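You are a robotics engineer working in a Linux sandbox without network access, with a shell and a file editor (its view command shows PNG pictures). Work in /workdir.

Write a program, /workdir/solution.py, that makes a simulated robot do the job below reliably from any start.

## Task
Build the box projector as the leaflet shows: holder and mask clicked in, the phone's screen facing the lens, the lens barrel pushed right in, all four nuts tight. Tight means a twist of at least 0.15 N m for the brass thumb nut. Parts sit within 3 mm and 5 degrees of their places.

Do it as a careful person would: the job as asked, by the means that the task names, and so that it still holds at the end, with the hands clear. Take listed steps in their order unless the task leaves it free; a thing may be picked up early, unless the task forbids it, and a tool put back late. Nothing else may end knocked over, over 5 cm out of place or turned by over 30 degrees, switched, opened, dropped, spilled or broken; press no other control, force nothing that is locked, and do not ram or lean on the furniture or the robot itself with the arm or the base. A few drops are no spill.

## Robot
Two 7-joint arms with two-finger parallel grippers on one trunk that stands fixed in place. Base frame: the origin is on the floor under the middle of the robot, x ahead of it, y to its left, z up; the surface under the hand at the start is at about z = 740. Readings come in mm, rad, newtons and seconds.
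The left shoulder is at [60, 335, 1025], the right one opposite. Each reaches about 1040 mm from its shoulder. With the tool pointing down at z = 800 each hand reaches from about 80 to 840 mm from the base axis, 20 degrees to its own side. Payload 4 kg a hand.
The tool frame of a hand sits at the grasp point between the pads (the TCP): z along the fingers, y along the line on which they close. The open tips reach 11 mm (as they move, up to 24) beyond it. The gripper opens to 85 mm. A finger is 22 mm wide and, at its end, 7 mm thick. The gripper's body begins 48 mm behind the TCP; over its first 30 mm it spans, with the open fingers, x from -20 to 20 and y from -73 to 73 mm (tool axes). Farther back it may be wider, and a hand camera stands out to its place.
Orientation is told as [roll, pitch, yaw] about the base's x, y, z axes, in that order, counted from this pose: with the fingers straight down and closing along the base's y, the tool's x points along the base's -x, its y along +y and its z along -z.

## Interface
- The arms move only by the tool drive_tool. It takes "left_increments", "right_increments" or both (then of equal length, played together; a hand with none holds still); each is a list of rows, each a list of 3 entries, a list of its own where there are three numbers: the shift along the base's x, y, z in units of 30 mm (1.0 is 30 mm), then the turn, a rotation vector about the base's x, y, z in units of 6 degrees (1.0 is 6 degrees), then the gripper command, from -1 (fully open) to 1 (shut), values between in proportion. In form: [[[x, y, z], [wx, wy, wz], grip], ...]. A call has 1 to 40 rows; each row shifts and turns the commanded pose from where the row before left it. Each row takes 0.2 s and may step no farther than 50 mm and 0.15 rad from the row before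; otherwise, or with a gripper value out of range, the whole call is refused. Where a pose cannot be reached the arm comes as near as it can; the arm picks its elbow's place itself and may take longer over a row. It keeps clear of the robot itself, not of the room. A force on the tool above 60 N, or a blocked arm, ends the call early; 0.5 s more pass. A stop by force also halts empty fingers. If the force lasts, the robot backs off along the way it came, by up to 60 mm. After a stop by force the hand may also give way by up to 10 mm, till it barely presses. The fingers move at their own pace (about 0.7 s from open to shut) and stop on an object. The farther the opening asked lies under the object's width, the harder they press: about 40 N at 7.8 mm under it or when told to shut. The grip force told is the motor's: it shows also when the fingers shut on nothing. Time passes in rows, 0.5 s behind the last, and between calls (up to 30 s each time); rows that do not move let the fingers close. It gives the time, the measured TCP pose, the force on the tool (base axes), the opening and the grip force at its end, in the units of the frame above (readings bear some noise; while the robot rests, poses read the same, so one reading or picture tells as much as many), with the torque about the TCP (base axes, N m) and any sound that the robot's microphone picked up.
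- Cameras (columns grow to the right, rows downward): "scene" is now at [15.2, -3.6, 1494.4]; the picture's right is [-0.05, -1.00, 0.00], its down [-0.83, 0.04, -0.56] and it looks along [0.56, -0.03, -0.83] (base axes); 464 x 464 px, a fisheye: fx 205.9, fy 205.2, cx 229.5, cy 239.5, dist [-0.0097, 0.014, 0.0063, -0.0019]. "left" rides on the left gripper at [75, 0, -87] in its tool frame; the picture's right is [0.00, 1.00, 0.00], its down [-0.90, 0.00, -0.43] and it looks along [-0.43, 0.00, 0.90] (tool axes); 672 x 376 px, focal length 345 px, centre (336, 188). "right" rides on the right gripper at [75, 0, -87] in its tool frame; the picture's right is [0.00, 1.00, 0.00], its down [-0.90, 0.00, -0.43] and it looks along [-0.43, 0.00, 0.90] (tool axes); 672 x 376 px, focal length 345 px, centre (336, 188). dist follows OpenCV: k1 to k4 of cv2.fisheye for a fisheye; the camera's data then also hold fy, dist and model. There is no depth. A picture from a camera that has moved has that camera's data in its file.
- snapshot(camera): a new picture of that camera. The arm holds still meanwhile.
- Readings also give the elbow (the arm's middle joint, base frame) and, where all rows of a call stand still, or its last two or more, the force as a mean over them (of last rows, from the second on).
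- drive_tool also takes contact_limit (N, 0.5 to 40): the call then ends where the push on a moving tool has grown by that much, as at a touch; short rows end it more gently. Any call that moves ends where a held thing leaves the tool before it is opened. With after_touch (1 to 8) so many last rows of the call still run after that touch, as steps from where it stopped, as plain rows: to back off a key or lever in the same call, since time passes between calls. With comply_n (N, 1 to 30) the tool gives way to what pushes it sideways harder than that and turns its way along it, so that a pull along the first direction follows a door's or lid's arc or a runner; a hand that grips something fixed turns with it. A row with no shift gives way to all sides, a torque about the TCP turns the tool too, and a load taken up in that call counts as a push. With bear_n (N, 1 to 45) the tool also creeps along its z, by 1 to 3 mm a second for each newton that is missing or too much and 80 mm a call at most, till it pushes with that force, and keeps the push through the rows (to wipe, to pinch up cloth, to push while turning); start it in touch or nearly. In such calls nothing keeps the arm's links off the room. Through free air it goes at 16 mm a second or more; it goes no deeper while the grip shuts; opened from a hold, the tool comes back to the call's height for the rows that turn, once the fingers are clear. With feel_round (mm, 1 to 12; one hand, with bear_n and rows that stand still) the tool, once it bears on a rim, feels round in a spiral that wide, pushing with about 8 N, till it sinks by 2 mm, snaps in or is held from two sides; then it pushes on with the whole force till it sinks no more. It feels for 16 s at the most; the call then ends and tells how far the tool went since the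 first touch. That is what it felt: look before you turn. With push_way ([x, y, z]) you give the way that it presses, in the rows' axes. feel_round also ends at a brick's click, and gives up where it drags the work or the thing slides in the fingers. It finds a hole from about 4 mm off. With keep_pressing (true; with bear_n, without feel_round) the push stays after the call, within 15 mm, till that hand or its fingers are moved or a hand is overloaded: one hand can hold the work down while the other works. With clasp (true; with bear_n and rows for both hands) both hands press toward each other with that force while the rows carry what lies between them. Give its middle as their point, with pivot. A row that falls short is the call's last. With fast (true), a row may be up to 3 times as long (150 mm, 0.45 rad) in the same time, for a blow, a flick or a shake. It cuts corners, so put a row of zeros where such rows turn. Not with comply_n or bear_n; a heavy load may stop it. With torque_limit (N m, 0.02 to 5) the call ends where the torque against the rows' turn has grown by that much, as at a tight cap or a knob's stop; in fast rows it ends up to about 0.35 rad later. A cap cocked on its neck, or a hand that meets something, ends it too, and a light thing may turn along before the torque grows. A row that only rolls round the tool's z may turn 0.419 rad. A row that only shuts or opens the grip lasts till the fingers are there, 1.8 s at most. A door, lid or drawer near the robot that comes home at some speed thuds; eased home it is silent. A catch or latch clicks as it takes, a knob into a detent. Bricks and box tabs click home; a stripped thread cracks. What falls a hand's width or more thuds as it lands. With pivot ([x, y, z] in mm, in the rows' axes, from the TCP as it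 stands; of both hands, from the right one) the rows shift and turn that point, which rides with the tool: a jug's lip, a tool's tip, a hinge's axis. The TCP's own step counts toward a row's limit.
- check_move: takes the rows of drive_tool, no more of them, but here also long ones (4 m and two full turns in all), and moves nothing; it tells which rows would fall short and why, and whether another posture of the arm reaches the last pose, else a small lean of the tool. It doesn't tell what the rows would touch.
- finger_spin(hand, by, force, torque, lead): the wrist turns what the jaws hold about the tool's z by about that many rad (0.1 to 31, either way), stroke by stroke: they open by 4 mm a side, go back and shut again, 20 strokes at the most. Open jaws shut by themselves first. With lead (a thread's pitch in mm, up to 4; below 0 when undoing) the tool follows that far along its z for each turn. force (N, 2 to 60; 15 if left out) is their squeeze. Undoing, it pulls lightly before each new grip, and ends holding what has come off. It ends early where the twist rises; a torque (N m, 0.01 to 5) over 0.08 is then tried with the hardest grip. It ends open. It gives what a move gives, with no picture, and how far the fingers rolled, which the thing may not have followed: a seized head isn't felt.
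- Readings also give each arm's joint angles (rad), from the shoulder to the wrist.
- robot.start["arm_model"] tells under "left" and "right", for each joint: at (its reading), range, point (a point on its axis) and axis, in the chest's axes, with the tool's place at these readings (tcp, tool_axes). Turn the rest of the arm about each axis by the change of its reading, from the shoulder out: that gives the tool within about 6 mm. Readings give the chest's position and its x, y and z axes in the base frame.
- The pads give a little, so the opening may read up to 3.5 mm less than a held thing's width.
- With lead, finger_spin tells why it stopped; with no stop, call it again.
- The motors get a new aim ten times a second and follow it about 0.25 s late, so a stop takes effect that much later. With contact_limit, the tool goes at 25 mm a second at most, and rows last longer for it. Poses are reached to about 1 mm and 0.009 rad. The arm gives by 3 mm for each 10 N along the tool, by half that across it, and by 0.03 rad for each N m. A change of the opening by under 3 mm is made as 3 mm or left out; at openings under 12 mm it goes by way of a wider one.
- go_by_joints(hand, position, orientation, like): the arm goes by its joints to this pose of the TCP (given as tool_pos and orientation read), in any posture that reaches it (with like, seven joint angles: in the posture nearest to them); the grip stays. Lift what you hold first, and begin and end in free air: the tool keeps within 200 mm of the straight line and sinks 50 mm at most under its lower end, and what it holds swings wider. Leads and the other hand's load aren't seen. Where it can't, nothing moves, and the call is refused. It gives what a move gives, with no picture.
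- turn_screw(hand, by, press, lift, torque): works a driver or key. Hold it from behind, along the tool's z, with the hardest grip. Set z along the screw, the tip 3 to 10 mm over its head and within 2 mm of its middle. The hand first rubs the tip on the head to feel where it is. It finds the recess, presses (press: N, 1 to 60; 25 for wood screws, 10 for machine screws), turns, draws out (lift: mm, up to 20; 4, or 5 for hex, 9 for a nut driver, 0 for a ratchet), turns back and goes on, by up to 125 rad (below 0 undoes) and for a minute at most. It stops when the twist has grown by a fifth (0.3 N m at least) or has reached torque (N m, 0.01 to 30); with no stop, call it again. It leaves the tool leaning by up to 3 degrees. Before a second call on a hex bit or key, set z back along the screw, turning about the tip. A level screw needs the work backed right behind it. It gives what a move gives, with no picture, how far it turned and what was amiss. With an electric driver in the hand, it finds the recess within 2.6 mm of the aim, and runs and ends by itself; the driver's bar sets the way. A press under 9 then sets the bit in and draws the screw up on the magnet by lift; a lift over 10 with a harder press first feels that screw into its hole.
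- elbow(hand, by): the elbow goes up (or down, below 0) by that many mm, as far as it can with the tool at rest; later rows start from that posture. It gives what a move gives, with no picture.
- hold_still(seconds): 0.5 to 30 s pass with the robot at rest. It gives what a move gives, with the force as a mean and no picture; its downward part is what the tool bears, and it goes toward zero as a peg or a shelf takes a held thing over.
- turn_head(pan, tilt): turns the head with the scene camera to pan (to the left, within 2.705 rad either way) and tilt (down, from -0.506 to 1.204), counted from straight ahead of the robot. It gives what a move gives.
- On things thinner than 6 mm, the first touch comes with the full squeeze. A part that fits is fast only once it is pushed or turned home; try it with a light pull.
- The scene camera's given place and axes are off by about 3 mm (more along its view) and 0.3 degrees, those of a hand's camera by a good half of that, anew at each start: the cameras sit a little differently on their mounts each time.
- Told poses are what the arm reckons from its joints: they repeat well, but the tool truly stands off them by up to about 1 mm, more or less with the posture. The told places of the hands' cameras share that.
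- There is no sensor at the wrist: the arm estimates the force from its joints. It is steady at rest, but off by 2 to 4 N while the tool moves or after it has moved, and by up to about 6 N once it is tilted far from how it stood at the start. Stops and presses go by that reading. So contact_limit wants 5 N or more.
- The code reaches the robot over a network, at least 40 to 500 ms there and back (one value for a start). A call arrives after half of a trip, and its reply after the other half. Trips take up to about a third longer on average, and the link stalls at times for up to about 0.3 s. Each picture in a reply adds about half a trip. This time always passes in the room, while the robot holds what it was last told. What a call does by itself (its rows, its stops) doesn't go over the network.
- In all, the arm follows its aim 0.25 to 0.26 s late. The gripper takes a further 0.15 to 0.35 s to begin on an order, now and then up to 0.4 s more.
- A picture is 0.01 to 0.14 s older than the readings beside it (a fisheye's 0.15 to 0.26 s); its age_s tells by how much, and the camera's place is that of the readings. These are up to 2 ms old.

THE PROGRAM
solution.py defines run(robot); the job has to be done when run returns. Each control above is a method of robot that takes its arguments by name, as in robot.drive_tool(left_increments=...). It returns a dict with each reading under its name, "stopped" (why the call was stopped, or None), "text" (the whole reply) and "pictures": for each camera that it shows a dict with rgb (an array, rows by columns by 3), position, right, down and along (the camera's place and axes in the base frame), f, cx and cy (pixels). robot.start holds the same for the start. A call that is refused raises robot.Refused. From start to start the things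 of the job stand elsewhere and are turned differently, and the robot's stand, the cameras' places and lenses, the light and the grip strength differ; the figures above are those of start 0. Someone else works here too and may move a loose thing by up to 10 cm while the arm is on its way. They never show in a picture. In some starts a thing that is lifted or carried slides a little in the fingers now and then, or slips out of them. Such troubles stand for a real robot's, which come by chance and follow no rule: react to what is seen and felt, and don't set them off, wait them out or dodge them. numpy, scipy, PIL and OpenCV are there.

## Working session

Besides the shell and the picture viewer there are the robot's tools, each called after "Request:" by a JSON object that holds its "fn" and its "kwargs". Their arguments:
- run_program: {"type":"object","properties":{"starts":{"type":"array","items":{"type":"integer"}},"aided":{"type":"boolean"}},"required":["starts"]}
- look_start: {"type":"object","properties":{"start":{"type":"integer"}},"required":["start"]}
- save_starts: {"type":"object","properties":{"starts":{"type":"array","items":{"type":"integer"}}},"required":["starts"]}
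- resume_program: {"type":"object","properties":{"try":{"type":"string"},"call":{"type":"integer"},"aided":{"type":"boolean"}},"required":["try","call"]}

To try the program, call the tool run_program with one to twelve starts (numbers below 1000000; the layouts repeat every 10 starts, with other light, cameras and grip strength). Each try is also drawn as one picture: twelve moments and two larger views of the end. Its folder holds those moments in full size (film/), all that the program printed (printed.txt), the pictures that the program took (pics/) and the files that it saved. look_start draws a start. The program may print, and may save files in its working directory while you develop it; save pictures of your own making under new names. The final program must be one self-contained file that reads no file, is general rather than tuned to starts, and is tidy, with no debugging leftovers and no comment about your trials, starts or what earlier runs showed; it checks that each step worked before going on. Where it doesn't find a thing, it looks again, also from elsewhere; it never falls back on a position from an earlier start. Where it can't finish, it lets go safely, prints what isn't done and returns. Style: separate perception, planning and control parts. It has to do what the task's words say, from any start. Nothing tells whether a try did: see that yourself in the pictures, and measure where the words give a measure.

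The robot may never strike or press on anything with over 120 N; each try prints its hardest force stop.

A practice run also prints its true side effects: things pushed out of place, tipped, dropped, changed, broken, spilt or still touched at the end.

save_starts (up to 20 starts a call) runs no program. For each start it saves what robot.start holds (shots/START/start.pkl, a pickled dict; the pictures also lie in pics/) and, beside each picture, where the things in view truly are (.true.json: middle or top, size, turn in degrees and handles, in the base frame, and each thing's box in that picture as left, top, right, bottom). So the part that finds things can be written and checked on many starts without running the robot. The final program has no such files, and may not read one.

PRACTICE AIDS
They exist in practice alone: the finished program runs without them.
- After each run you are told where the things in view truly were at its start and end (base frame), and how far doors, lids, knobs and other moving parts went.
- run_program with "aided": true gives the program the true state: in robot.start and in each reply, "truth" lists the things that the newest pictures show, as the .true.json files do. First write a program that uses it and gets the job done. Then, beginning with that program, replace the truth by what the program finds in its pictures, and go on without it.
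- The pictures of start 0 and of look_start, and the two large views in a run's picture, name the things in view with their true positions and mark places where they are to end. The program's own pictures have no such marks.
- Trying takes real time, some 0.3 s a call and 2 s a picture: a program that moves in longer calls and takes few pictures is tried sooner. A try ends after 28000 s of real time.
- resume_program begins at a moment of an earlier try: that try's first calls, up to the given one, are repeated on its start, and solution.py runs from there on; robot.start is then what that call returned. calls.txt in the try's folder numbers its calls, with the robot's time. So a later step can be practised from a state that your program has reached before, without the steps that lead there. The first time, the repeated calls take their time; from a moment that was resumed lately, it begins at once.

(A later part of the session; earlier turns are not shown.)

Request:
{"fn": "run_program", "kwargs": {"starts": [240,241,242,243,244,245,246,247,248,249,253,255], "aided": false}}

```text
start 240: the program ran to its end; ended at 2242 s after 848 calls; force stops 0; side effects: none; picture: runs/027_start240/film.png
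truly, at the start (base frame, mm): white phone middle [715.0, -50.0, 778.0], turned 180.0 degrees; grooved corner post middle [394.0, 454.0, 750.0], turned -84.0 degrees; grooved corner post middle [410.0, 410.0, 780.0], turned 63.0 degrees; grooved corner post middle [539.0, 504.0, 789.0], turned 108.0 degrees; grooved corner post middle [342.0, 140.0, 780.0], turned 80.0 degrees; long blue panel middle [736.0, -280.0, 787.0], turned -90.0 degrees; long blue panel middle [692.0, -280.0, 787.0], turned -90.0 degrees; plain red panel middle [646.0, -310.0, 787.0], turned -90.0 degrees; red lens panel middle [575.0, -310.0, 787.0], turned -90.0 degrees; lens barrel middle [511.0, -170.0, 782.0], turned -90.0 degrees; projector lid middle [662.0, 377.0, 761.0], turned -90.0 degrees; teal phone holder middle [710.0, 130.0, 765.0], turned 0.0 degrees; black light mask middle [492.0, -310.0, 790.0], turned 0.0 degrees; brass thumb nut middle [480.0, 266.0, 756.0], turned -54.0 degrees; brass thumb nut middle [526.0, 323.0, 756.0], turned 13.0 degrees; brass thumb nut middle [645.0, 204.0, 756.0], turned -167.0 degrees
truly, at the end (base frame, mm): grooved corner post middle [490.0, 154.0, 798.0], turned 90.0 degrees; grooved corner post middle [489.0, -42.0, 798.0], turned 0.0 degrees; long blue panel middle [490.0, 56.0, 799.0], turned -90.0 degrees; projector lid middle [559.0, 56.0, 850.0], turned -90.0 degrees; brass thumb nut middle [490.0, -43.0, 849.0], turned 161.0 degrees; brass thumb nut middle [490.0, 153.0, 849.0], turned 76.0 degrees
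Trying again: the nut is no longer in its place.
The projector is built.

start 241: the program ran to its end; ended at 2385 s after 837 calls; force stops 0; side effects: none; picture: runs/027_start241/film.png
truly, at the start (base frame, mm): white phone middle [765.0, 50.0, 778.0], turned 180.0 degrees; grooved corner post middle [550.0, 567.0, 789.0], turned -90.0 degrees; grooved corner post middle [461.0, 605.0, 780.0], turned -41.0 degrees; grooved corner post middle [495.0, 485.0, 780.0], turned 18.0 degrees; grooved corner post middle [624.0, 398.0, 789.0], turned -28.0 degrees; long blue panel middle [786.0, -180.0, 787.0], turned -90.0 degrees; long blue panel middle [742.0, -180.0, 787.0], turned -90.0 degrees; plain red panel middle [696.0, -210.0, 787.0], turned -90.0 degrees; red lens panel middle [625.0, -210.0, 787.0], turned -90.0 degrees; lens barrel middle [561.0, -70.0, 782.0], turned -90.0 degrees; projector lid middle [676.0, 544.0, 761.0], turned -88.0 degrees; teal phone holder middle [766.0, 186.0, 765.0], turned -23.0 degrees; black light mask middle [542.0, -210.0, 790.0], turned 0.0 degrees; brass thumb nut middle [495.0, 333.0, 747.0], turned -166.0 degrees; brass thumb nut middle [594.0, 347.0, 756.0], turned -100.0 degrees; brass thumb nut middle [644.0, 333.0, 756.0], turned -141.0 degrees
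truly, at the end (base frame, mm): grooved corner post middle [537.0, 254.0, 798.0], turned -180.0 degrees; grooved corner post middle [538.0, 58.0, 798.0], turned -90.0 degrees; long blue panel middle [538.0, 156.0, 799.0], turned -90.0 degrees; projector lid middle [608.0, 156.0, 850.0], turned 90.0 degrees; brass thumb nut middle [537.0, 254.0, 849.0], turned 6.0 degrees; brass thumb nut middle [677.0, 254.0, 849.0], turned -158.0 degrees
Trying again: the nut is no longer in its place.
The projector is built.

start 242: the program ran to its end; ended at 2377 s after 912 calls; force stops 0; side effects: none; picture: runs/027_start242/film.png
truly, at the start (base frame, mm): white phone middle [715.0, -150.0, 778.0], turned 179.0 degrees; grooved corner post middle [418.0, 366.0, 780.0], turned 141.0 degrees; grooved corner post middle [444.0, 320.0, 780.0], turned -57.0 degrees; grooved corner post middle [423.0, 251.0, 780.0], turned 14.0 degrees; grooved corner post middle [406.0, 137.0, 750.0], turned -101.0 degrees; long blue panel middle [736.0, -380.0, 787.0], turned -90.0 degrees; long blue panel middle [692.0, -380.0, 787.0], turned -90.0 degrees; plain red panel middle [646.0, -410.0, 787.0], turned -90.0 degrees; red lens panel middle [575.0, -410.0, 787.0], turned -90.0 degrees; lens barrel middle [511.0, -270.0, 782.0], turned -90.0 degrees; projector lid middle [662.0, 277.0, 761.0], turned -90.0 degrees; teal phone holder middle [710.0, 30.0, 765.0], turned 0.0 degrees; black light mask middle [492.0, -410.0, 790.0], turned 0.0 degrees; brass thumb nut middle [546.0, 123.0, 756.0], turned -90.0 degrees; brass thumb nut middle [602.0, 123.0, 756.0], turned -90.0 degrees; brass thumb nut middle [658.0, 123.0, 756.0], turned -90.0 degrees
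truly, at the end (base frame, mm): grooved corner post middle [487.0, -141.0, 798.0], turned 90.0 degrees; long blue panel middle [487.0, -43.0, 799.0], turned -90.0 degrees; projector lid middle [557.0, -44.0, 850.0], turned -90.0 degrees; brass thumb nut middle [487.0, -142.0, 849.0], turned 123.0 degrees; brass thumb nut middle [487.0, 54.0, 849.0], turned -3.0 degrees
Trying again: the post lies otherwise than it seemed.
Trying again: the lid is no longer in its place.
The projector is built.

start 243: the program ran to its end; ended at 2049 s after 813 calls; force stops 0; side effects: none; picture: runs/027_start243/film.png
truly, at the start (base frame, mm): white phone middle [765.0, 0.0, 778.0], turned 180.0 degrees; grooved corner post middle [550.0, 517.0, 789.0], turned -90.0 degrees; grooved corner post middle [491.0, 502.0, 780.0], turned 16.0 degrees; grooved corner post middle [481.0, 423.0, 780.0], turned -157.0 degrees; grooved corner post middle [388.0, 171.0, 780.0], turned -162.0 degrees; long blue panel middle [786.0, -230.0, 787.0], turned -90.0 degrees; long blue panel middle [742.0, -230.0, 787.0], turned -90.0 degrees; plain red panel middle [696.0, -260.0, 787.0], turned -90.0 degrees; red lens panel middle [625.0, -260.0, 787.0], turned -90.0 degrees; lens barrel middle [561.0, -120.0, 782.0], turned -90.0 degrees; projector lid middle [714.0, 505.0, 761.0], turned 52.0 degrees; teal phone holder middle [760.0, 180.0, 765.0], turned 0.0 degrees; black light mask middle [542.0, -260.0, 790.0], turned 0.0 degrees; brass thumb nut middle [427.0, 301.0, 747.0], turned 139.0 degrees; brass thumb nut middle [591.0, 283.0, 756.0], turned -147.0 degrees; brass thumb nut middle [652.0, 273.0, 756.0], turned -90.0 degrees
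truly, at the end (base frame, mm): grooved corner post middle [539.0, 204.0, 798.0], turned -179.0 degrees; grooved corner post middle [538.0, 8.0, 798.0], turned 180.0 degrees; long blue panel middle [539.0, 106.0, 799.0], turned -90.0 degrees; projector lid middle [608.0, 105.0, 850.0], turned -90.0 degrees; brass thumb nut middle [539.0, 204.0, 849.0], turned -45.0 degrees; brass thumb nut middle [679.0, 203.0, 849.0], turned -40.0 degrees
Trying again: the lens panel does not come free.
The projector is built.

start 244: the program ran to its end; ended at 2672 s after 1055 calls; force stops 0; side effects: none; picture: runs/027_start244/film.png
truly, at the start (base frame, mm): white phone middle [715.0, -50.0, 778.0], turned 179.0 degrees; grooved corner post middle [414.0, 498.0, 780.0], turned -14.0 degrees; grooved corner post middle [402.0, 378.0, 750.0], turned 103.0 degrees; grooved corner post middle [441.0, 398.0, 780.0], turned -78.0 degrees; grooved corner post middle [329.0, 266.0, 780.0], turned 111.0 degrees; long blue panel middle [736.0, -280.0, 787.0], turned -90.0 degrees; long blue panel middle [692.0, -280.0, 787.0], turned -90.0 degrees; plain red panel middle [646.0, -310.0, 787.0], turned -90.0 degrees; red lens panel middle [575.0, -310.0, 787.0], turned -90.0 degrees; lens barrel middle [511.0, -170.0, 782.0], turned -90.0 degrees; projector lid middle [662.0, 377.0, 761.0], turned -90.0 degrees; teal phone holder middle [741.0, 91.0, 764.0], turned 1.0 degrees; black light mask middle [492.0, -310.0, 790.0], turned 0.0 degrees; brass thumb nut middle [452.0, 261.0, 751.0], turned 116.0 degrees; brass thumb nut middle [525.0, 268.0, 756.0], turned -23.0 degrees; brass thumb nut middle [602.0, 223.0, 756.0], turned -90.0 degrees
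truly, at the end (base frame, mm): grooved corner post middle [552.0, 233.0, 805.0], turned -113.0 degrees; grooved corner post middle [477.0, 52.0, 799.0], turned 67.0 degrees; long blue panel middle [514.0, 142.0, 803.0], turned -113.0 degrees; lens barrel middle [539.0, 22.0, 800.0], turned -22.0 degrees; projector lid middle [578.0, 114.0, 855.0], turned -113.0 degrees; brass thumb nut middle [452.0, 262.0, 751.0], turned 118.0 degrees
Trying again: the nut cannot be turned: the grip shut on nothing.
Trying again: the nut lies otherwise than it seemed.
Trying again: the arm was stopped on its way: stopped (left hand): the held thing left the tool; the commanded pose is now the measured one.
Trying again: the nut sits askew in the fingers.
Trying again: the nut sits askew in the fingers.
Trying again: the nut sits askew in the fingers.
Trying again: the arm was stopped on its way: None.
Trying again: the nut does not come free.
Trying again: the nut is no longer in its place.
Trying again: the hand met something over the nut.
Trying again: the nut sits askew in the fingers.
Trying again: the hand met something over the nut.
Stopped: the nut could not be fitted. Not done: nut, nut, nut.

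start 245: the program ran to its end; ended at 2094 s after 805 calls; force stops 0; side effects: none; picture: runs/027_start245/film.png
truly, at the start (base frame, mm): white phone middle [765.0, 50.0, 778.0], turned 180.0 degrees; grooved corner post middle [463.0, 477.0, 780.0], turned 153.0 degrees; grooved corner post middle [550.0, 511.0, 789.0], turned -90.0 degrees; grooved corner post middle [473.0, 574.0, 780.0], turned -176.0 degrees; grooved corner post middle [602.0, 422.0, 789.0], turned 154.0 degrees; long blue panel middle [786.0, -180.0, 787.0], turned -90.0 degrees; long blue panel middle [742.0, -180.0, 787.0], turned -90.0 degrees; plain red panel middle [696.0, -210.0, 787.0], turned -90.0 degrees; red lens panel middle [625.0, -210.0, 787.0], turned -90.0 degrees; lens barrel middle [561.0, -70.0, 782.0], turned -90.0 degrees; projector lid middle [712.0, 477.0, 761.0], turned -90.0 degrees; teal phone holder middle [781.0, 303.0, 765.0], turned -3.0 degrees; black light mask middle [542.0, -210.0, 790.0], turned 0.0 degrees; brass thumb nut middle [501.0, 374.0, 751.0], turned 158.0 degrees; brass thumb nut middle [575.0, 335.0, 756.0], turned 126.0 degrees; brass thumb nut middle [652.0, 323.0, 756.0], turned -90.0 degrees
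truly, at the end (base frame, mm): grooved corner post middle [540.0, 254.0, 798.0], turned 90.0 degrees; grooved corner post middle [539.0, 58.0, 798.0], turned 90.0 degrees; long blue panel middle [540.0, 156.0, 799.0], turned -90.0 degrees; projector lid middle [610.0, 155.0, 850.0], turned -90.0 degrees; brass thumb nut middle [540.0, 253.0, 849.0], turned 69.0 degrees
The projector is built.

start 246: the program ran to its end; ended at 2359 s after 887 calls; force stops 0; side effects: none; picture: runs/027_start246/film.png
truly, at the start (base frame, mm): white phone middle [765.0, -100.0, 778.0], turned 179.0 degrees; grooved corner post middle [450.0, 401.0, 750.0], turned 102.0 degrees; grooved corner post middle [601.0, 296.0, 789.0], turned -32.0 degrees; grooved corner post middle [462.0, 289.0, 780.0], turned 83.0 degrees; grooved corner post middle [405.0, 165.0, 780.0], turned 144.0 degrees; long blue panel middle [786.0, -330.0, 787.0], turned -90.0 degrees; long blue panel middle [742.0, -330.0, 787.0], turned -90.0 degrees; plain red panel middle [696.0, -360.0, 787.0], turned -90.0 degrees; red lens panel middle [625.0, -360.0, 787.0], turned -90.0 degrees; lens barrel middle [561.0, -220.0, 782.0], turned -90.0 degrees; projector lid middle [712.0, 327.0, 761.0], turned -90.0 degrees; teal phone holder middle [760.0, 80.0, 765.0], turned 0.0 degrees; black light mask middle [542.0, -360.0, 790.0], turned 0.0 degrees; brass thumb nut middle [464.0, 132.0, 747.0], turned -155.0 degrees; brass thumb nut middle [584.0, 212.0, 756.0], turned -54.0 degrees; brass thumb nut middle [652.0, 173.0, 756.0], turned -90.0 degrees
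truly, at the end (base frame, mm): grooved corner post middle [539.0, 104.0, 798.0], turned 0.0 degrees; long blue panel middle [539.0, 6.0, 799.0], turned 90.0 degrees; projector lid middle [609.0, 5.0, 850.0], turned -90.0 degrees; brass thumb nut middle [679.0, 103.0, 849.0], turned 141.0 degrees; brass thumb nut middle [539.0, 103.0, 849.0], turned -4.0 degrees
Trying again: the lid does not come free.
Trying again: the lid is not in the fingers.
The projector is built.

start 247: the program ran to its end; ended at 2331 s after 805 calls; force stops 0; side effects: none; picture: runs/027_start247/film.png
truly, at the start (base frame, mm): white phone middle [765.0, -50.0, 778.0], turned 180.0 degrees; grooved corner post middle [599.0, 494.0, 789.0], turned 28.0 degrees; grooved corner post middle [493.0, 413.0, 780.0], turned 140.0 degrees; grooved corner post middle [452.0, 388.0, 750.0], turned 69.0 degrees; grooved corner post middle [577.0, 235.0, 789.0], turned -111.0 degrees; long blue panel middle [786.0, -280.0, 787.0], turned -90.0 degrees; long blue panel middle [742.0, -280.0, 787.0], turned -90.0 degrees; plain red panel middle [696.0, -310.0, 787.0], turned -90.0 degrees; red lens panel middle [625.0, -310.0, 787.0], turned -90.0 degrees; lens barrel middle [561.0, -170.0, 782.0], turned -90.0 degrees; projector lid middle [712.0, 377.0, 761.0], turned -90.0 degrees; teal phone holder middle [760.0, 130.0, 765.0], turned 0.0 degrees; black light mask middle [542.0, -310.0, 790.0], turned 0.0 degrees; brass thumb nut middle [450.0, 265.0, 747.0], turned -102.0 degrees; brass thumb nut middle [591.0, 305.0, 756.0], turned 147.0 degrees; brass thumb nut middle [633.0, 201.0, 756.0], turned 140.0 degrees
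truly, at the end (base frame, mm): grooved corner post middle [539.0, -41.0, 798.0], turned -90.0 degrees; grooved corner post middle [538.0, 155.0, 798.0], turned -90.0 degrees; long blue panel middle [538.0, 57.0, 799.0], turned -90.0 degrees; projector lid middle [608.0, 56.0, 850.0], turned -90.0 degrees; brass thumb nut middle [538.0, 154.0, 849.0], turned 159.0 degrees; brass thumb nut middle [678.0, 154.0, 849.0], turned 162.0 degrees
The projector is built.

start 248: the program ran to its end; ended at 2143 s after 817 calls; force stops 0; side effects: none; picture: runs/027_start248/film.png
truly, at the start (base frame, mm): white phone middle [765.0, 50.0, 778.0], turned 180.0 degrees; grooved corner post middle [461.0, 460.0, 780.0], turned 14.0 degrees; grooved corner post middle [591.0, 525.0, 789.0], turned 54.0 degrees; grooved corner post middle [591.0, 573.0, 789.0], turned -173.0 degrees; grooved corner post middle [454.0, 415.0, 750.0], turned 94.0 degrees; long blue panel middle [786.0, -180.0, 787.0], turned -90.0 degrees; long blue panel middle [742.0, -180.0, 787.0], turned -90.0 degrees; plain red panel middle [696.0, -210.0, 787.0], turned -90.0 degrees; red lens panel middle [625.0, -210.0, 787.0], turned -90.0 degrees; lens barrel middle [561.0, -70.0, 782.0], turned -90.0 degrees; projector lid middle [712.0, 477.0, 761.0], turned -90.0 degrees; teal phone holder middle [804.0, 265.0, 762.0], turned -169.0 degrees; black light mask middle [542.0, -210.0, 790.0], turned 0.0 degrees; brass thumb nut middle [590.0, 355.0, 756.0], turned 81.0 degrees; brass thumb nut middle [647.0, 310.0, 756.0], turned -45.0 degrees; brass thumb nut middle [716.0, 334.0, 756.0], turned -139.0 degrees
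truly, at the end (base frame, mm): grooved corner post middle [539.0, 58.0, 798.0], turned 90.0 degrees; grooved corner post middle [539.0, 254.0, 798.0], turned 0.0 degrees; long blue panel middle [539.0, 156.0, 799.0], turned -90.0 degrees; projector lid middle [609.0, 156.0, 850.0], turned -90.0 degrees; brass thumb nut middle [540.0, 254.0, 849.0], turned -135.0 degrees; brass thumb nut middle [680.0, 253.0, 849.0], turned 115.0 degrees
The projector is built.

start 249: the program ran to its end; ended at 2218 s after 769 calls; force stops 0; side effects: none; picture: runs/027_start249/film.png
truly, at the start (base frame, mm): white phone middle [715.0, -100.0, 778.0], turned 180.0 degrees; grooved corner post middle [418.0, 288.0, 780.0], turned -50.0 degrees; grooved corner post middle [429.0, 398.0, 780.0], turned 88.0 degrees; grooved corner post middle [420.0, 347.0, 780.0], turned -34.0 degrees; grooved corner post middle [391.0, 149.0, 780.0], turned 68.0 degrees; long blue panel middle [736.0, -330.0, 787.0], turned -90.0 degrees; long blue panel middle [692.0, -330.0, 787.0], turned -90.0 degrees; plain red panel middle [646.0, -360.0, 787.0], turned -90.0 degrees; red lens panel middle [575.0, -360.0, 787.0], turned -90.0 degrees; lens barrel middle [511.0, -220.0, 782.0], turned -90.0 degrees; projector lid middle [653.0, 417.0, 761.0], turned -90.0 degrees; teal phone holder middle [710.0, 80.0, 765.0], turned 0.0 degrees; black light mask middle [492.0, -360.0, 790.0], turned 0.0 degrees; brass thumb nut middle [546.0, 173.0, 756.0], turned -90.0 degrees; brass thumb nut middle [602.0, 173.0, 756.0], turned -90.0 degrees; brass thumb nut middle [671.0, 218.0, 756.0], turned 51.0 degrees
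truly, at the end (base frame, mm): grooved corner post middle [488.0, -92.0, 798.0], turned 90.0 degrees; grooved corner post middle [489.0, 104.0, 798.0], turned -90.0 degrees; long blue panel middle [488.0, 6.0, 799.0], turned -90.0 degrees; projector lid middle [559.0, 5.0, 850.0], turned -90.0 degrees; brass thumb nut middle [629.0, 103.0, 849.0], turned 152.0 degrees; brass thumb nut middle [489.0, 103.0, 849.0], turned 100.0 degrees
The projector is built.

start 253: the program ran to its end; ended at 2196 s after 790 calls; force stops 0; side effects: none; picture: runs/027_start253/film.png
truly, at the start (base frame, mm): white phone middle [765.0, 0.0, 778.0], turned 180.0 degrees; grooved corner post middle [550.0, 517.0, 789.0], turned -90.0 degrees; grooved corner post middle [491.0, 502.0, 780.0], turned 16.0 degrees; grooved corner post middle [481.0, 423.0, 780.0], turned -157.0 degrees; grooved corner post middle [388.0, 171.0, 780.0], turned -162.0 degrees; long blue panel middle [786.0, -230.0, 787.0], turned -90.0 degrees; long blue panel middle [742.0, -230.0, 787.0], turned -90.0 degrees; plain red panel middle [696.0, -260.0, 787.0], turned -90.0 degrees; red lens panel middle [625.0, -260.0, 787.0], turned -90.0 degrees; lens barrel middle [561.0, -120.0, 782.0], turned -90.0 degrees; projector lid middle [714.0, 505.0, 761.0], turned 52.0 degrees; teal phone holder middle [760.0, 180.0, 765.0], turned 0.0 degrees; black light mask middle [542.0, -260.0, 790.0], turned 0.0 degrees; brass thumb nut middle [427.0, 301.0, 747.0], turned 139.0 degrees; brass thumb nut middle [591.0, 283.0, 756.0], turned -147.0 degrees; brass thumb nut middle [652.0, 273.0, 756.0], turned -90.0 degrees
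truly, at the end (base frame, mm): grooved corner post middle [540.0, 204.0, 798.0], turned 179.0 degrees; grooved corner post middle [540.0, 8.0, 798.0], turned -180.0 degrees; long blue panel middle [540.0, 106.0, 799.0], turned -90.0 degrees; projector lid middle [610.0, 106.0, 850.0], turned -90.0 degrees; brass thumb nut middle [540.0, 204.0, 849.0], turned -135.0 degrees; brass thumb nut middle [680.0, 204.0, 849.0], turned 136.0 degrees
The projector is built.

start 255: the program ran to its end; ended at 2213 s after 794 calls; force stops 0; side effects: none; picture: runs/027_start255/film.png
truly, at the start (base frame, mm): white phone middle [765.0, 50.0, 778.0], turned 180.0 degrees; grooved corner post middle [463.0, 477.0, 780.0], turned 153.0 degrees; grooved corner post middle [550.0, 511.0, 789.0], turned -90.0 degrees; grooved corner post middle [473.0, 574.0, 780.0], turned -176.0 degrees; grooved corner post middle [602.0, 422.0, 789.0], turned 154.0 degrees; long blue panel middle [786.0, -180.0, 787.0], turned -90.0 degrees; long blue panel middle [742.0, -180.0, 787.0], turned -90.0 degrees; plain red panel middle [696.0, -210.0, 787.0], turned -90.0 degrees; red lens panel middle [625.0, -210.0, 787.0], turned -90.0 degrees; lens barrel middle [561.0, -70.0, 782.0], turned -90.0 degrees; projector lid middle [712.0, 477.0, 761.0], turned -90.0 degrees; teal phone holder middle [781.0, 303.0, 765.0], turned -3.0 degrees; black light mask middle [542.0, -210.0, 790.0], turned 0.0 degrees; brass thumb nut middle [501.0, 374.0, 751.0], turned 158.0 degrees; brass thumb nut middle [575.0, 335.0, 756.0], turned 126.0 degrees; brass thumb nut middle [652.0, 323.0, 756.0], turned -90.0 degrees
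truly, at the end (base frame, mm): grooved corner post middle [539.0, 253.0, 798.0], turned 90.0 degrees; long blue panel middle [539.0, 155.0, 799.0], turned -90.0 degrees; projector lid middle [609.0, 155.0, 850.0], turned -90.0 degrees; brass thumb nut middle [539.0, 253.0, 849.0], turned 54.0 degrees
The projector is built.
```

View /workdir/runs/027_start244/film.png

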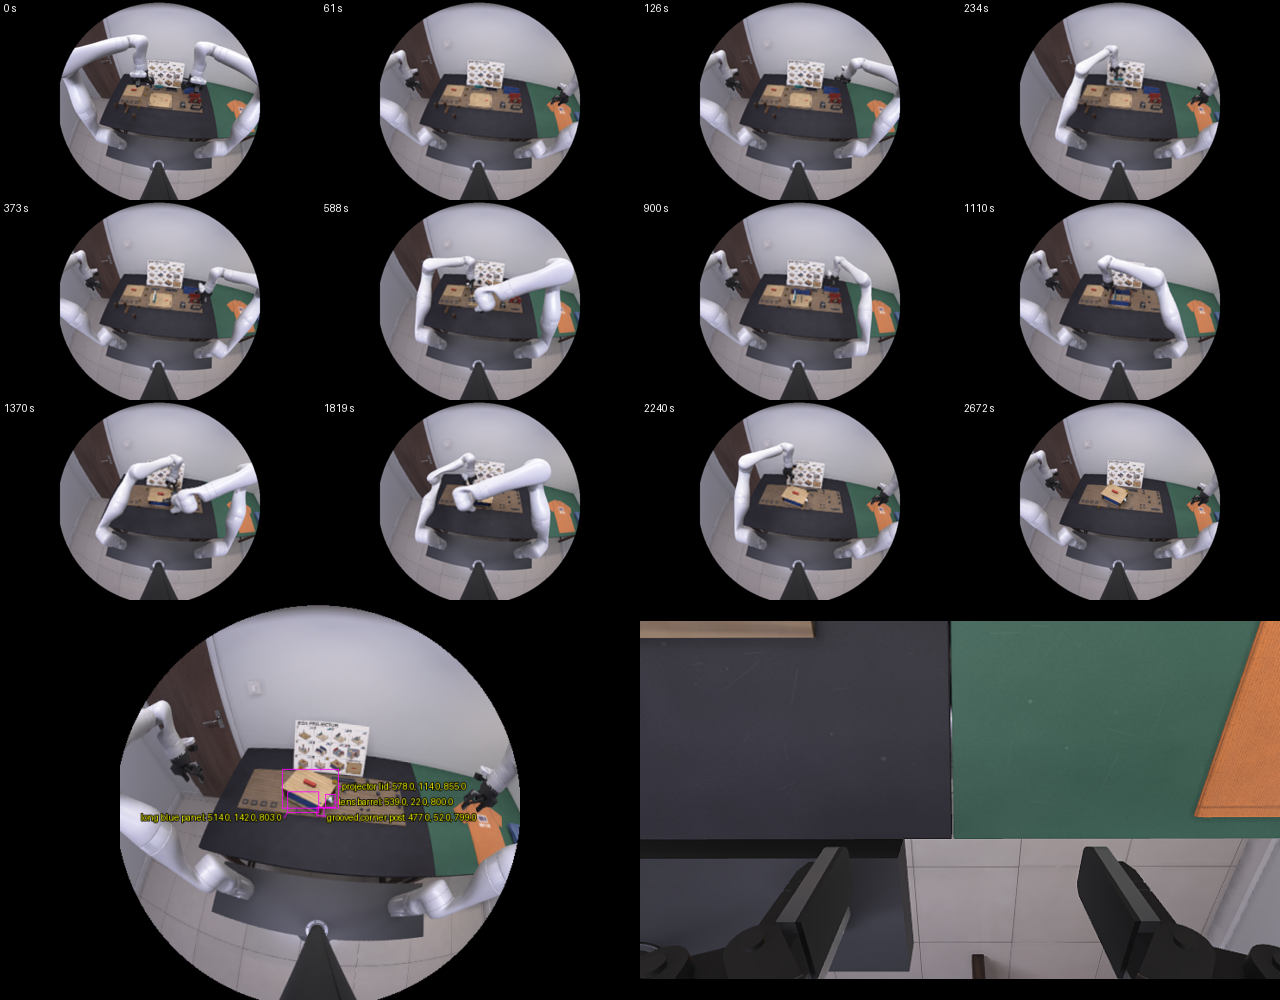

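```bash
cd /workdir/runs/027_start244; ls; ls film pics | head -30; ls pics | wc -l; grep -n finger_spin calls.txt; cat printed.txt | head -20; awk '$1>=670 && $1<=800' calls.txt | cut -c1-60 | paste - - - - | cut -c1-170
```

```text
calls.txt
film
film.png
pics
printed.txt
solution.py
film:
00_0s.png
01_61s.png
02_126s.png
03_234s.png
04_373s.png
05_588s.png
06_900s.png
07_1110s.png
08_1370s.png
09_1819s.png
10_2240s.png
11_2672s.png

pics:
000_left.json
000_left.png
000_right.json
000_right.png
000_scene.json
000_scene.png
001_left.json
001_left.png
006_left.json
006_left.png
011_left.json
011_left.png
017_left.json
017_left.png
021_left.json
594
606:606 1370.3 s finger_spin
611:611 1434.3 s finger_spin
616:616 1479.5 s finger_spin
621:621 1496.4 s finger_spin
665:665 1633.8 s finger_spin
670:670 1697.7 s finger_spin
675:675 1742.7 s finger_spin
680:680 1819.2 s finger_spin
685:685 1842.5 s finger_spin
Trying again: the nut cannot be turned: the grip shut on nothing.
Trying again: the nut lies otherwise than it seemed.
Trying again: the arm was stopped on its way: stopped (left hand): the held thing left the tool; the commanded pose is now the measured one.
Trying again: the nut sits askew in the fingers.
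Trying again: the nut sits askew in the fingers.
Trying again: the nut sits askew in the fingers.
Trying again: the arm was stopped on its way: None.
Trying again: the nut does not come free.
Trying again: the nut is no longer in its place.
Trying again: the hand met something over the nut.
Trying again: the nut sits askew in the fingers.
Trying again: the hand met something over the nut.
Stopped: the nut could not be fitted. Not done: nut, nut, nut.
670 1697.7 s finger_spin	671 1699.4 s hold_still	672 1699.8 s snapshot	673 1700.4 s snapshot
674 1701.9 s drive_tool	675 1742.7 s finger_spin	676 1744.5 s hold_still	677 1744.8 s snapshot
678 1745.3 s snapshot	679 1746.8 s drive_tool	680 1819.2 s finger_spin	681 1820.9 s hold_still
682 1821.2 s snapshot	683 1821.7 s snapshot	684 1823.2 s drive_tool	685 1842.5 s finger_spin
686 1844.2 s hold_still	687 1845.9 s drive_tool	688 1847.9 s drive_tool	689 1852.0 s go_by_joints
690 1858.1 s go_by_joints	691 1859.5 s drive_tool	692 1863.4 s go_by_joints	693 1864.5 s drive_tool
694 1866.2 s hold_still	695 1866.5 s snapshot	696 1868.5 s hold_still	697 1870.4 s drive_tool
698 1877.8 s go_by_joints	699 1879.0 s drive_tool	700 1880.7 s hold_still	701 1881.1 s snapshot
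702 1884.0 s drive_tool	703 1885.8 s hold_still	704 1886.1 s snapshot	705 1888.3 s drive_tool
706 1890.5 s drive_tool	707 1892.3 s drive_tool	708 1894.1 s drive_tool	709 1896.8 s go_by_joints
710 1898.6 s hold_still	711 1901.0 s drive_tool	712 1902.7 s drive_tool	713 1911.1 s go_by_joints
714 1915.9 s go_by_joints	715 1917.6 s hold_still	716 1918.0 s snapshot	717 1921.2 s go_by_joints
718 1922.9 s hold_still	719 1923.3 s snapshot	720 1925.2 s go_by_joints	721 1926.9 s hold_still
722 1927.2 s snapshot	723 1929.8 s go_by_joints	724 1931.5 s hold_still	725 1931.9 s snapshot
726 1941.0 s go_by_joints	727 1942.8 s hold_still	728 1943.1 s snapshot	729 1948.7 s drive_tool
730 1957.9 s go_by_joints	731 1959.0 s drive_tool	732 1960.7 s hold_still	733 1961.1 s snapshot
734 1963.9 s drive_tool	735 1965.7 s hold_still	736 1966.0 s snapshot	737 1968.5 s drive_tool
738 1970.7 s drive_tool	739 1972.5 s drive_tool	740 1973.5 s drive_tool	741 1976.0 s go_by_joints
742 1981.4 s go_by_joints	743 1983.2 s hold_still	744 1983.5 s snapshot	745 1985.5 s hold_still
746 1985.9 s snapshot	747 1988.4 s drive_tool	748 1990.1 s hold_still	749 1990.5 s snapshot
750 1991.0 s snapshot	751 1993.1 s drive_tool	752 1994.8 s hold_still	753 1995.1 s snapshot
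754 1995.6 s snapshot	755 1997.7 s drive_tool	756 1999.5 s hold_still	757 1999.8 s snapshot
758 2000.3 s snapshot	759 2002.2 s drive_tool	760 2004.0 s hold_still	761 2005.6 s drive_tool
762 2010.9 s go_by_joints	763 2013.7 s go_by_joints	764 2015.7 s drive_tool	765 2017.6 s drive_tool
766 2021.4 s go_by_joints	767 2023.2 s hold_still	768 2023.5 s snapshot	769 2026.6 s go_by_joints
770 2028.4 s hold_still	771 2028.8 s snapshot	772 2030.7 s go_by_joints	773 2032.5 s hold_still
774 2032.9 s snapshot	775 2035.2 s go_by_joints	776 2036.9 s hold_still	777 2037.3 s snapshot
778 2046.5 s go_by_joints	779 2048.2 s hold_still	780 2048.6 s snapshot	781 2054.1 s drive_tool
782 2063.4 s go_by_joints	783 2064.4 s drive_tool	784 2066.2 s hold_still	785 2066.6 s snapshot
786 2069.3 s drive_tool	787 2071.0 s hold_still	788 2071.3 s snapshot	789 2073.6 s drive_tool
790 2075.2 s drive_tool	791 2077.0 s drive_tool	792 2078.1 s drive_tool	793 2079.8 s go_by_joints
794 2085.1 s go_by_joints	795 2086.9 s hold_still	796 2087.2 s snapshot	797 2089.1 s hold_still
798 2089.4 s snapshot	799 2092.0 s drive_tool	800 2093.7 s hold_still	
```

```bash
cd /workdir/runs/027_start244; ls pics | grep png | awk -F_ '$1>=655 && $1<=745' | tr '\n' ' '; python - <<'EOF'
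import cv2,glob,numpy as np
fs=[f for f in sorted(glob.glob('pics/*.png')) if 660<=int(f.split('/')[1].split('_')[0])<=720]
ims=[]
for f in fs[:20]:
    im=cv2.imread(f); im=cv2.resize(im,(448,251)); cv2.putText(im,f[5:-4],(5,20),0,.7,(0,255,255),2); ims.append(im)
while len(ims)%4: ims.append(np.zeros_like(ims[0]))
cv2.imwrite('/workdir/pics/v.png',np.vstack([np.hstack(ims[i:i+4]) for i in range(0,len(ims),4)]))
EOF
```

```text
659_left.png 660_right.png 664_left.png 665_right.png 669_left.png 670_right.png 675_left.png 676_right.png 680_left.png 681_right.png 684_left.png 685_right.png 691_left.png 694_left.png 702_left.png 704_right.png 707_left.png 708_right.png 712_left.png 713_right.png 716_left.png 717_right.png 721_left.png 722_right.png 725_left.png 726_right.png 731_left.png 732_right.png 736_left.png 737_right.png 742_left.png 743_right.png 
```

View /workdir/pics/v.png

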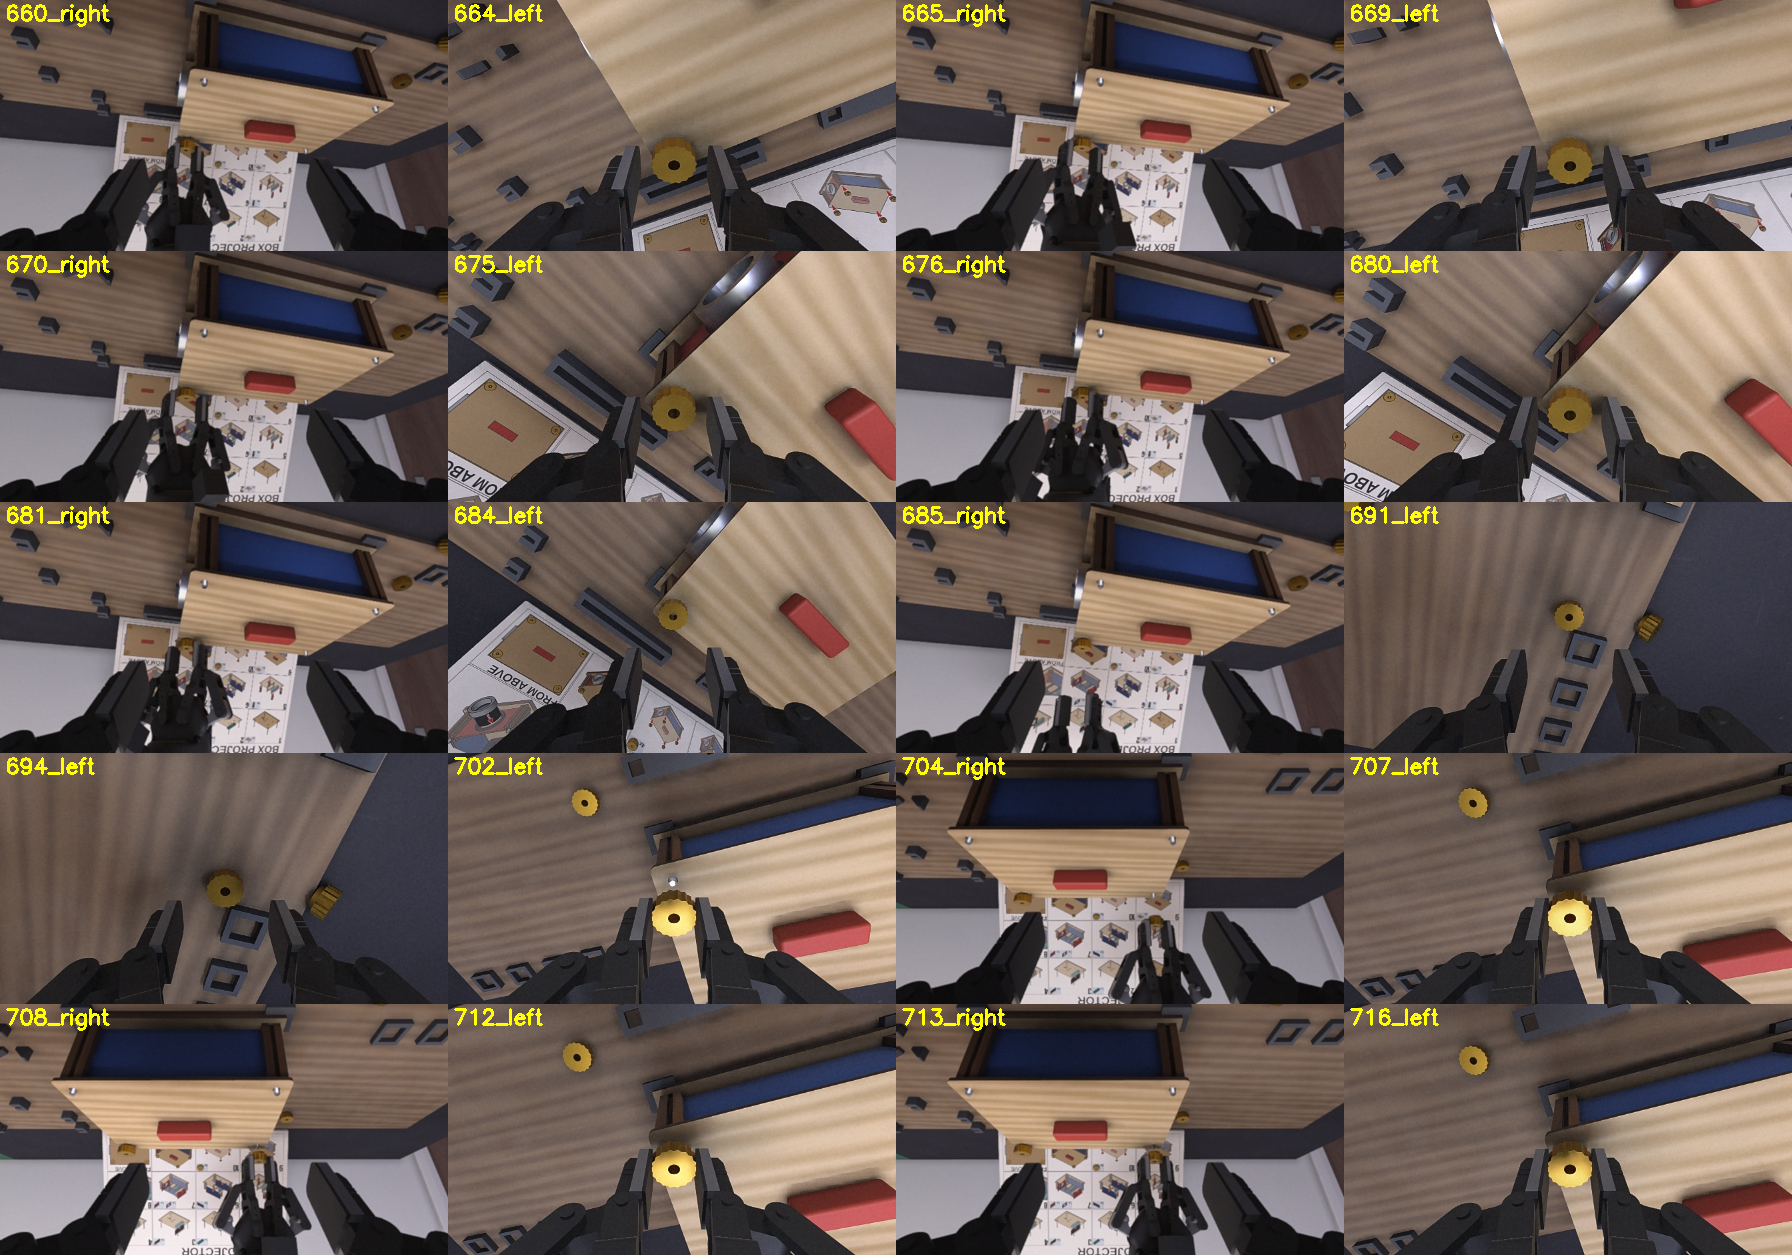

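```bash
cd /workdir/runs/027_start244; cat > /workdir/dev/pv.py <<'EOF'
import cv2,glob,numpy as np,sys
run,a,b=sys.argv[1],int(sys.argv[2]),int(sys.argv[3]); side=sys.argv[4] if len(sys.argv)>4 else ''
fs=sorted(glob.glob(f'/workdir/runs/{run}/pics/*{side}.png'),key=lambda f:int(f.split('/')[-1].split('_')[0]))
fs=[f for f in fs if a<=int(f.split('/')[-1].split('_')[0])<=b]
ims=[]
for f in fs[:20]:
    im=cv2.imread(f); im=cv2.resize(im,(448,251)); cv2.putText(im,f.split('/')[-1][:-4],(5,20),0,.7,(0,255,255),2); ims.append(im)
while len(ims)%4: ims.append(np.zeros_like(ims[0]))
cv2.imwrite('/workdir/pics/v.png',np.vstack([np.hstack(ims[i:i+4]) for i in range(0,len(ims),4)]))
EOF
python /workdir/dev/pv.py 027_start244 721 820; cat pics/721_left.json | cut -c1-500
```

```text
{"position": [701.2, 134.2, 965.9], "right": [-0.2541, -0.9671, -0.0019], "down": [-0.8777, 0.2298, 0.4205], "along": [-0.4063, 0.1086, -0.9072], "f": 345.3, "cx": 336.0, "cy": 188.0, "age_s": 0.04}
```

View /workdir/pics/v.png

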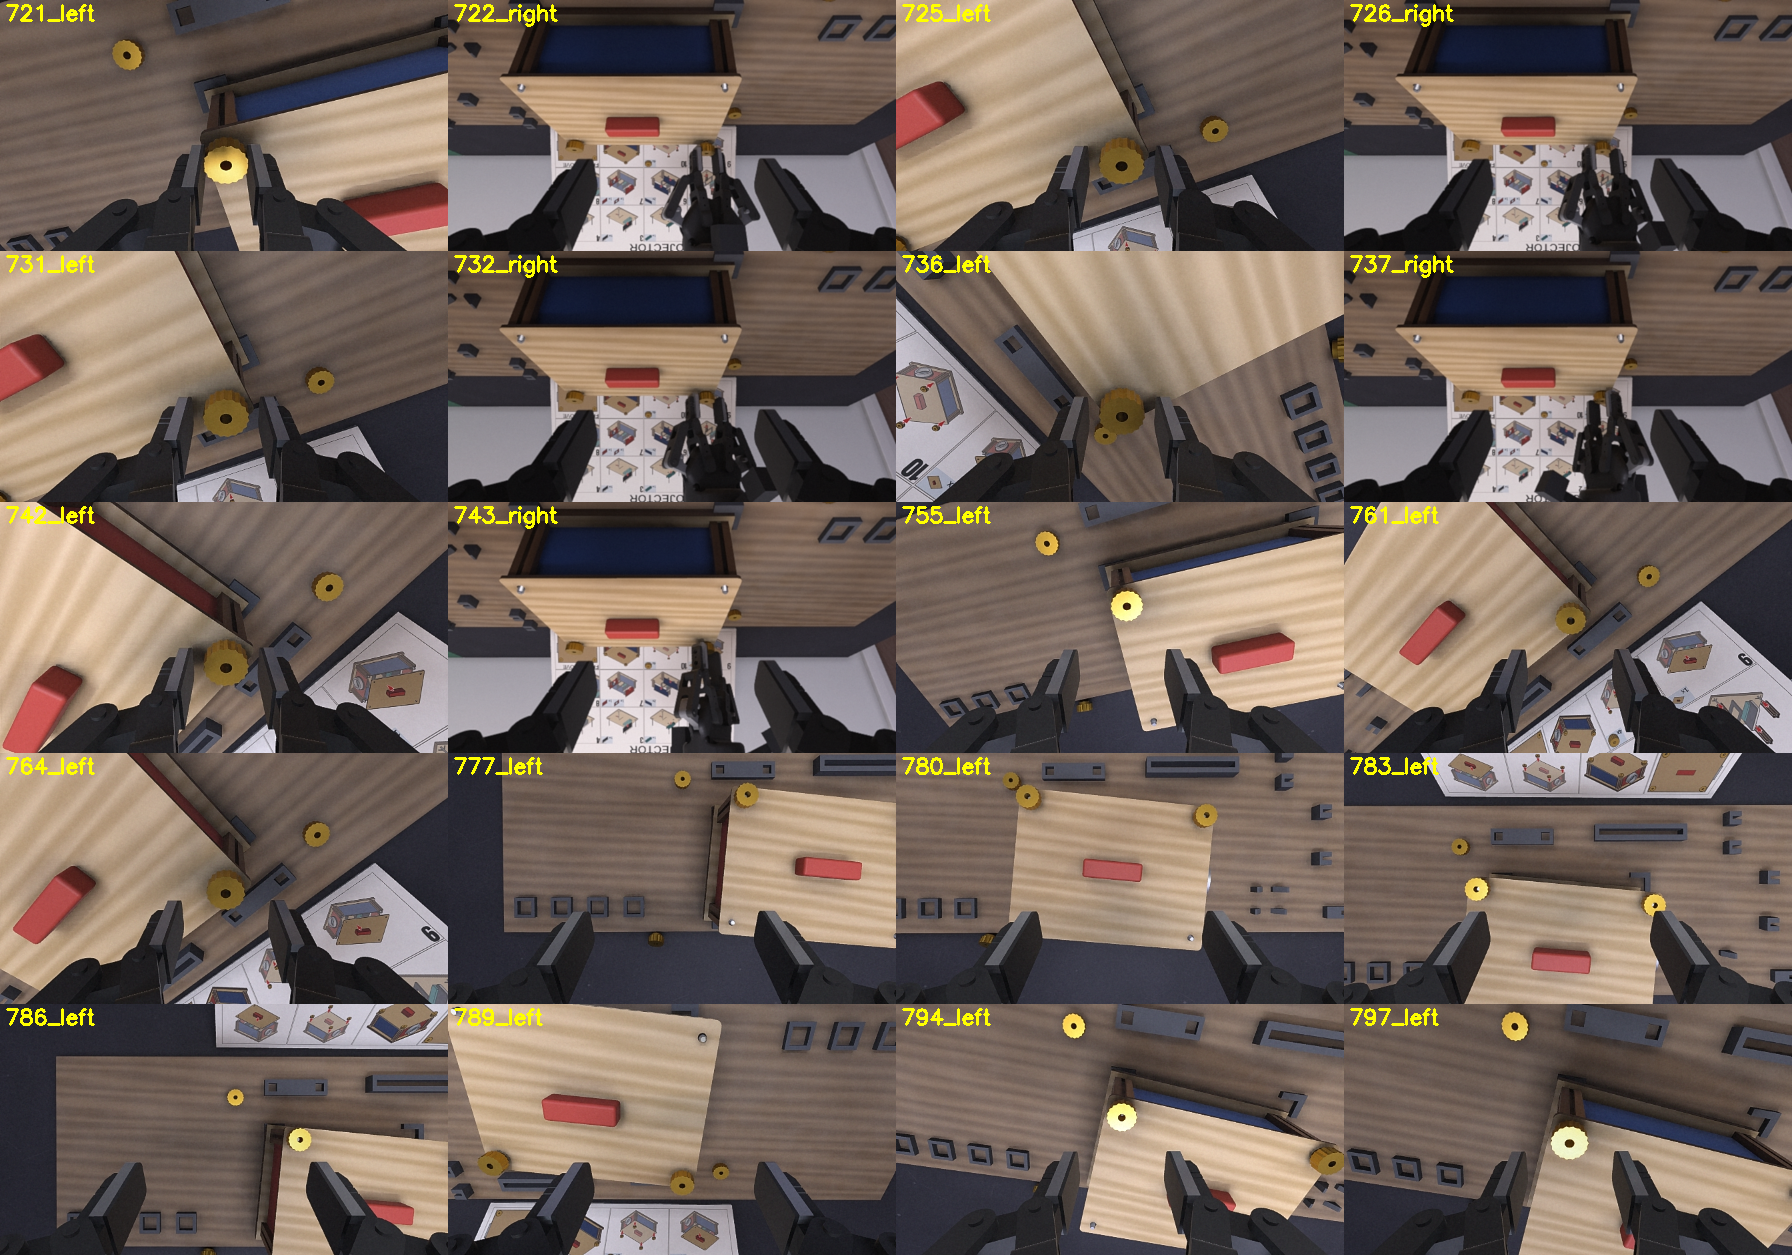

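```bash
cd /workdir; ls; ls dev; wc -l dev/s*.py solution.py; cmp solution.py dev/final_a.py && echo same
```

```text
dev
pics
runs
shots
solution.py
start0
build.py
common.py
devlog.py
devwords.py
dropped.pkl
e1.py
e10.py
e11.py
e12.py
e13.py
e14.py
e15.py
e16.py
e17.py
e18.py
e19.py
e2.py
e20.py
e21.py
e22.py
e23.py
e24.py
e3.py
e4.py
e5.py
e6.py
e7.py
e8.py
e9.py
ed.py
final_a.py
found0.pkl
found1.pkl
found2.pkl
found3.pkl
found4.pkl
found5.pkl
found6.pkl
found7.pkl
found8.pkl
found9.pkl
lg
lib0.py
lib1.py
me.pkl
mkresume.py
mock.py
mockall
old
p1.txt
pv.py
s1_geometry.py
s2_kit.py
s3_perception.py
s4_planning.py
s5_control.py
s6_job.py
s7_resume.py
t2.py
t3.py
t_ba.py
t_base.py
t_bias.py
t_col.py
t_d.py
t_det.py
t_det2.py
t_e.py
t_f.py
t_g.py
t_h.py
t_h2.py
t_m.py
t_n.py
t_np.py
t_o.py
t_p.py
t_p2.py
t_p3.py
t_plan.py
t_q.py
t_r.py
t_s.py
t_s2.py
t_s3.py
t_s4.py
t_s5.py
t_s6.py
t_sh.py
t_st.py
t_v.py
t_w.py
t_x.py
t_x2.py
v.py
w1.txt
w2.txt
x1.py
x2.py
x3.py
x4.py
x_common.py
x_state.py
   266 dev/s1_geometry.py
   283 dev/s2_kit.py
   593 dev/s3_perception.py
   456 dev/s4_planning.py
   162 dev/s5_control.py
   638 dev/s6_job.py
    26 dev/s7_resume.py
  2366 solution.py
  4790 total
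same
```

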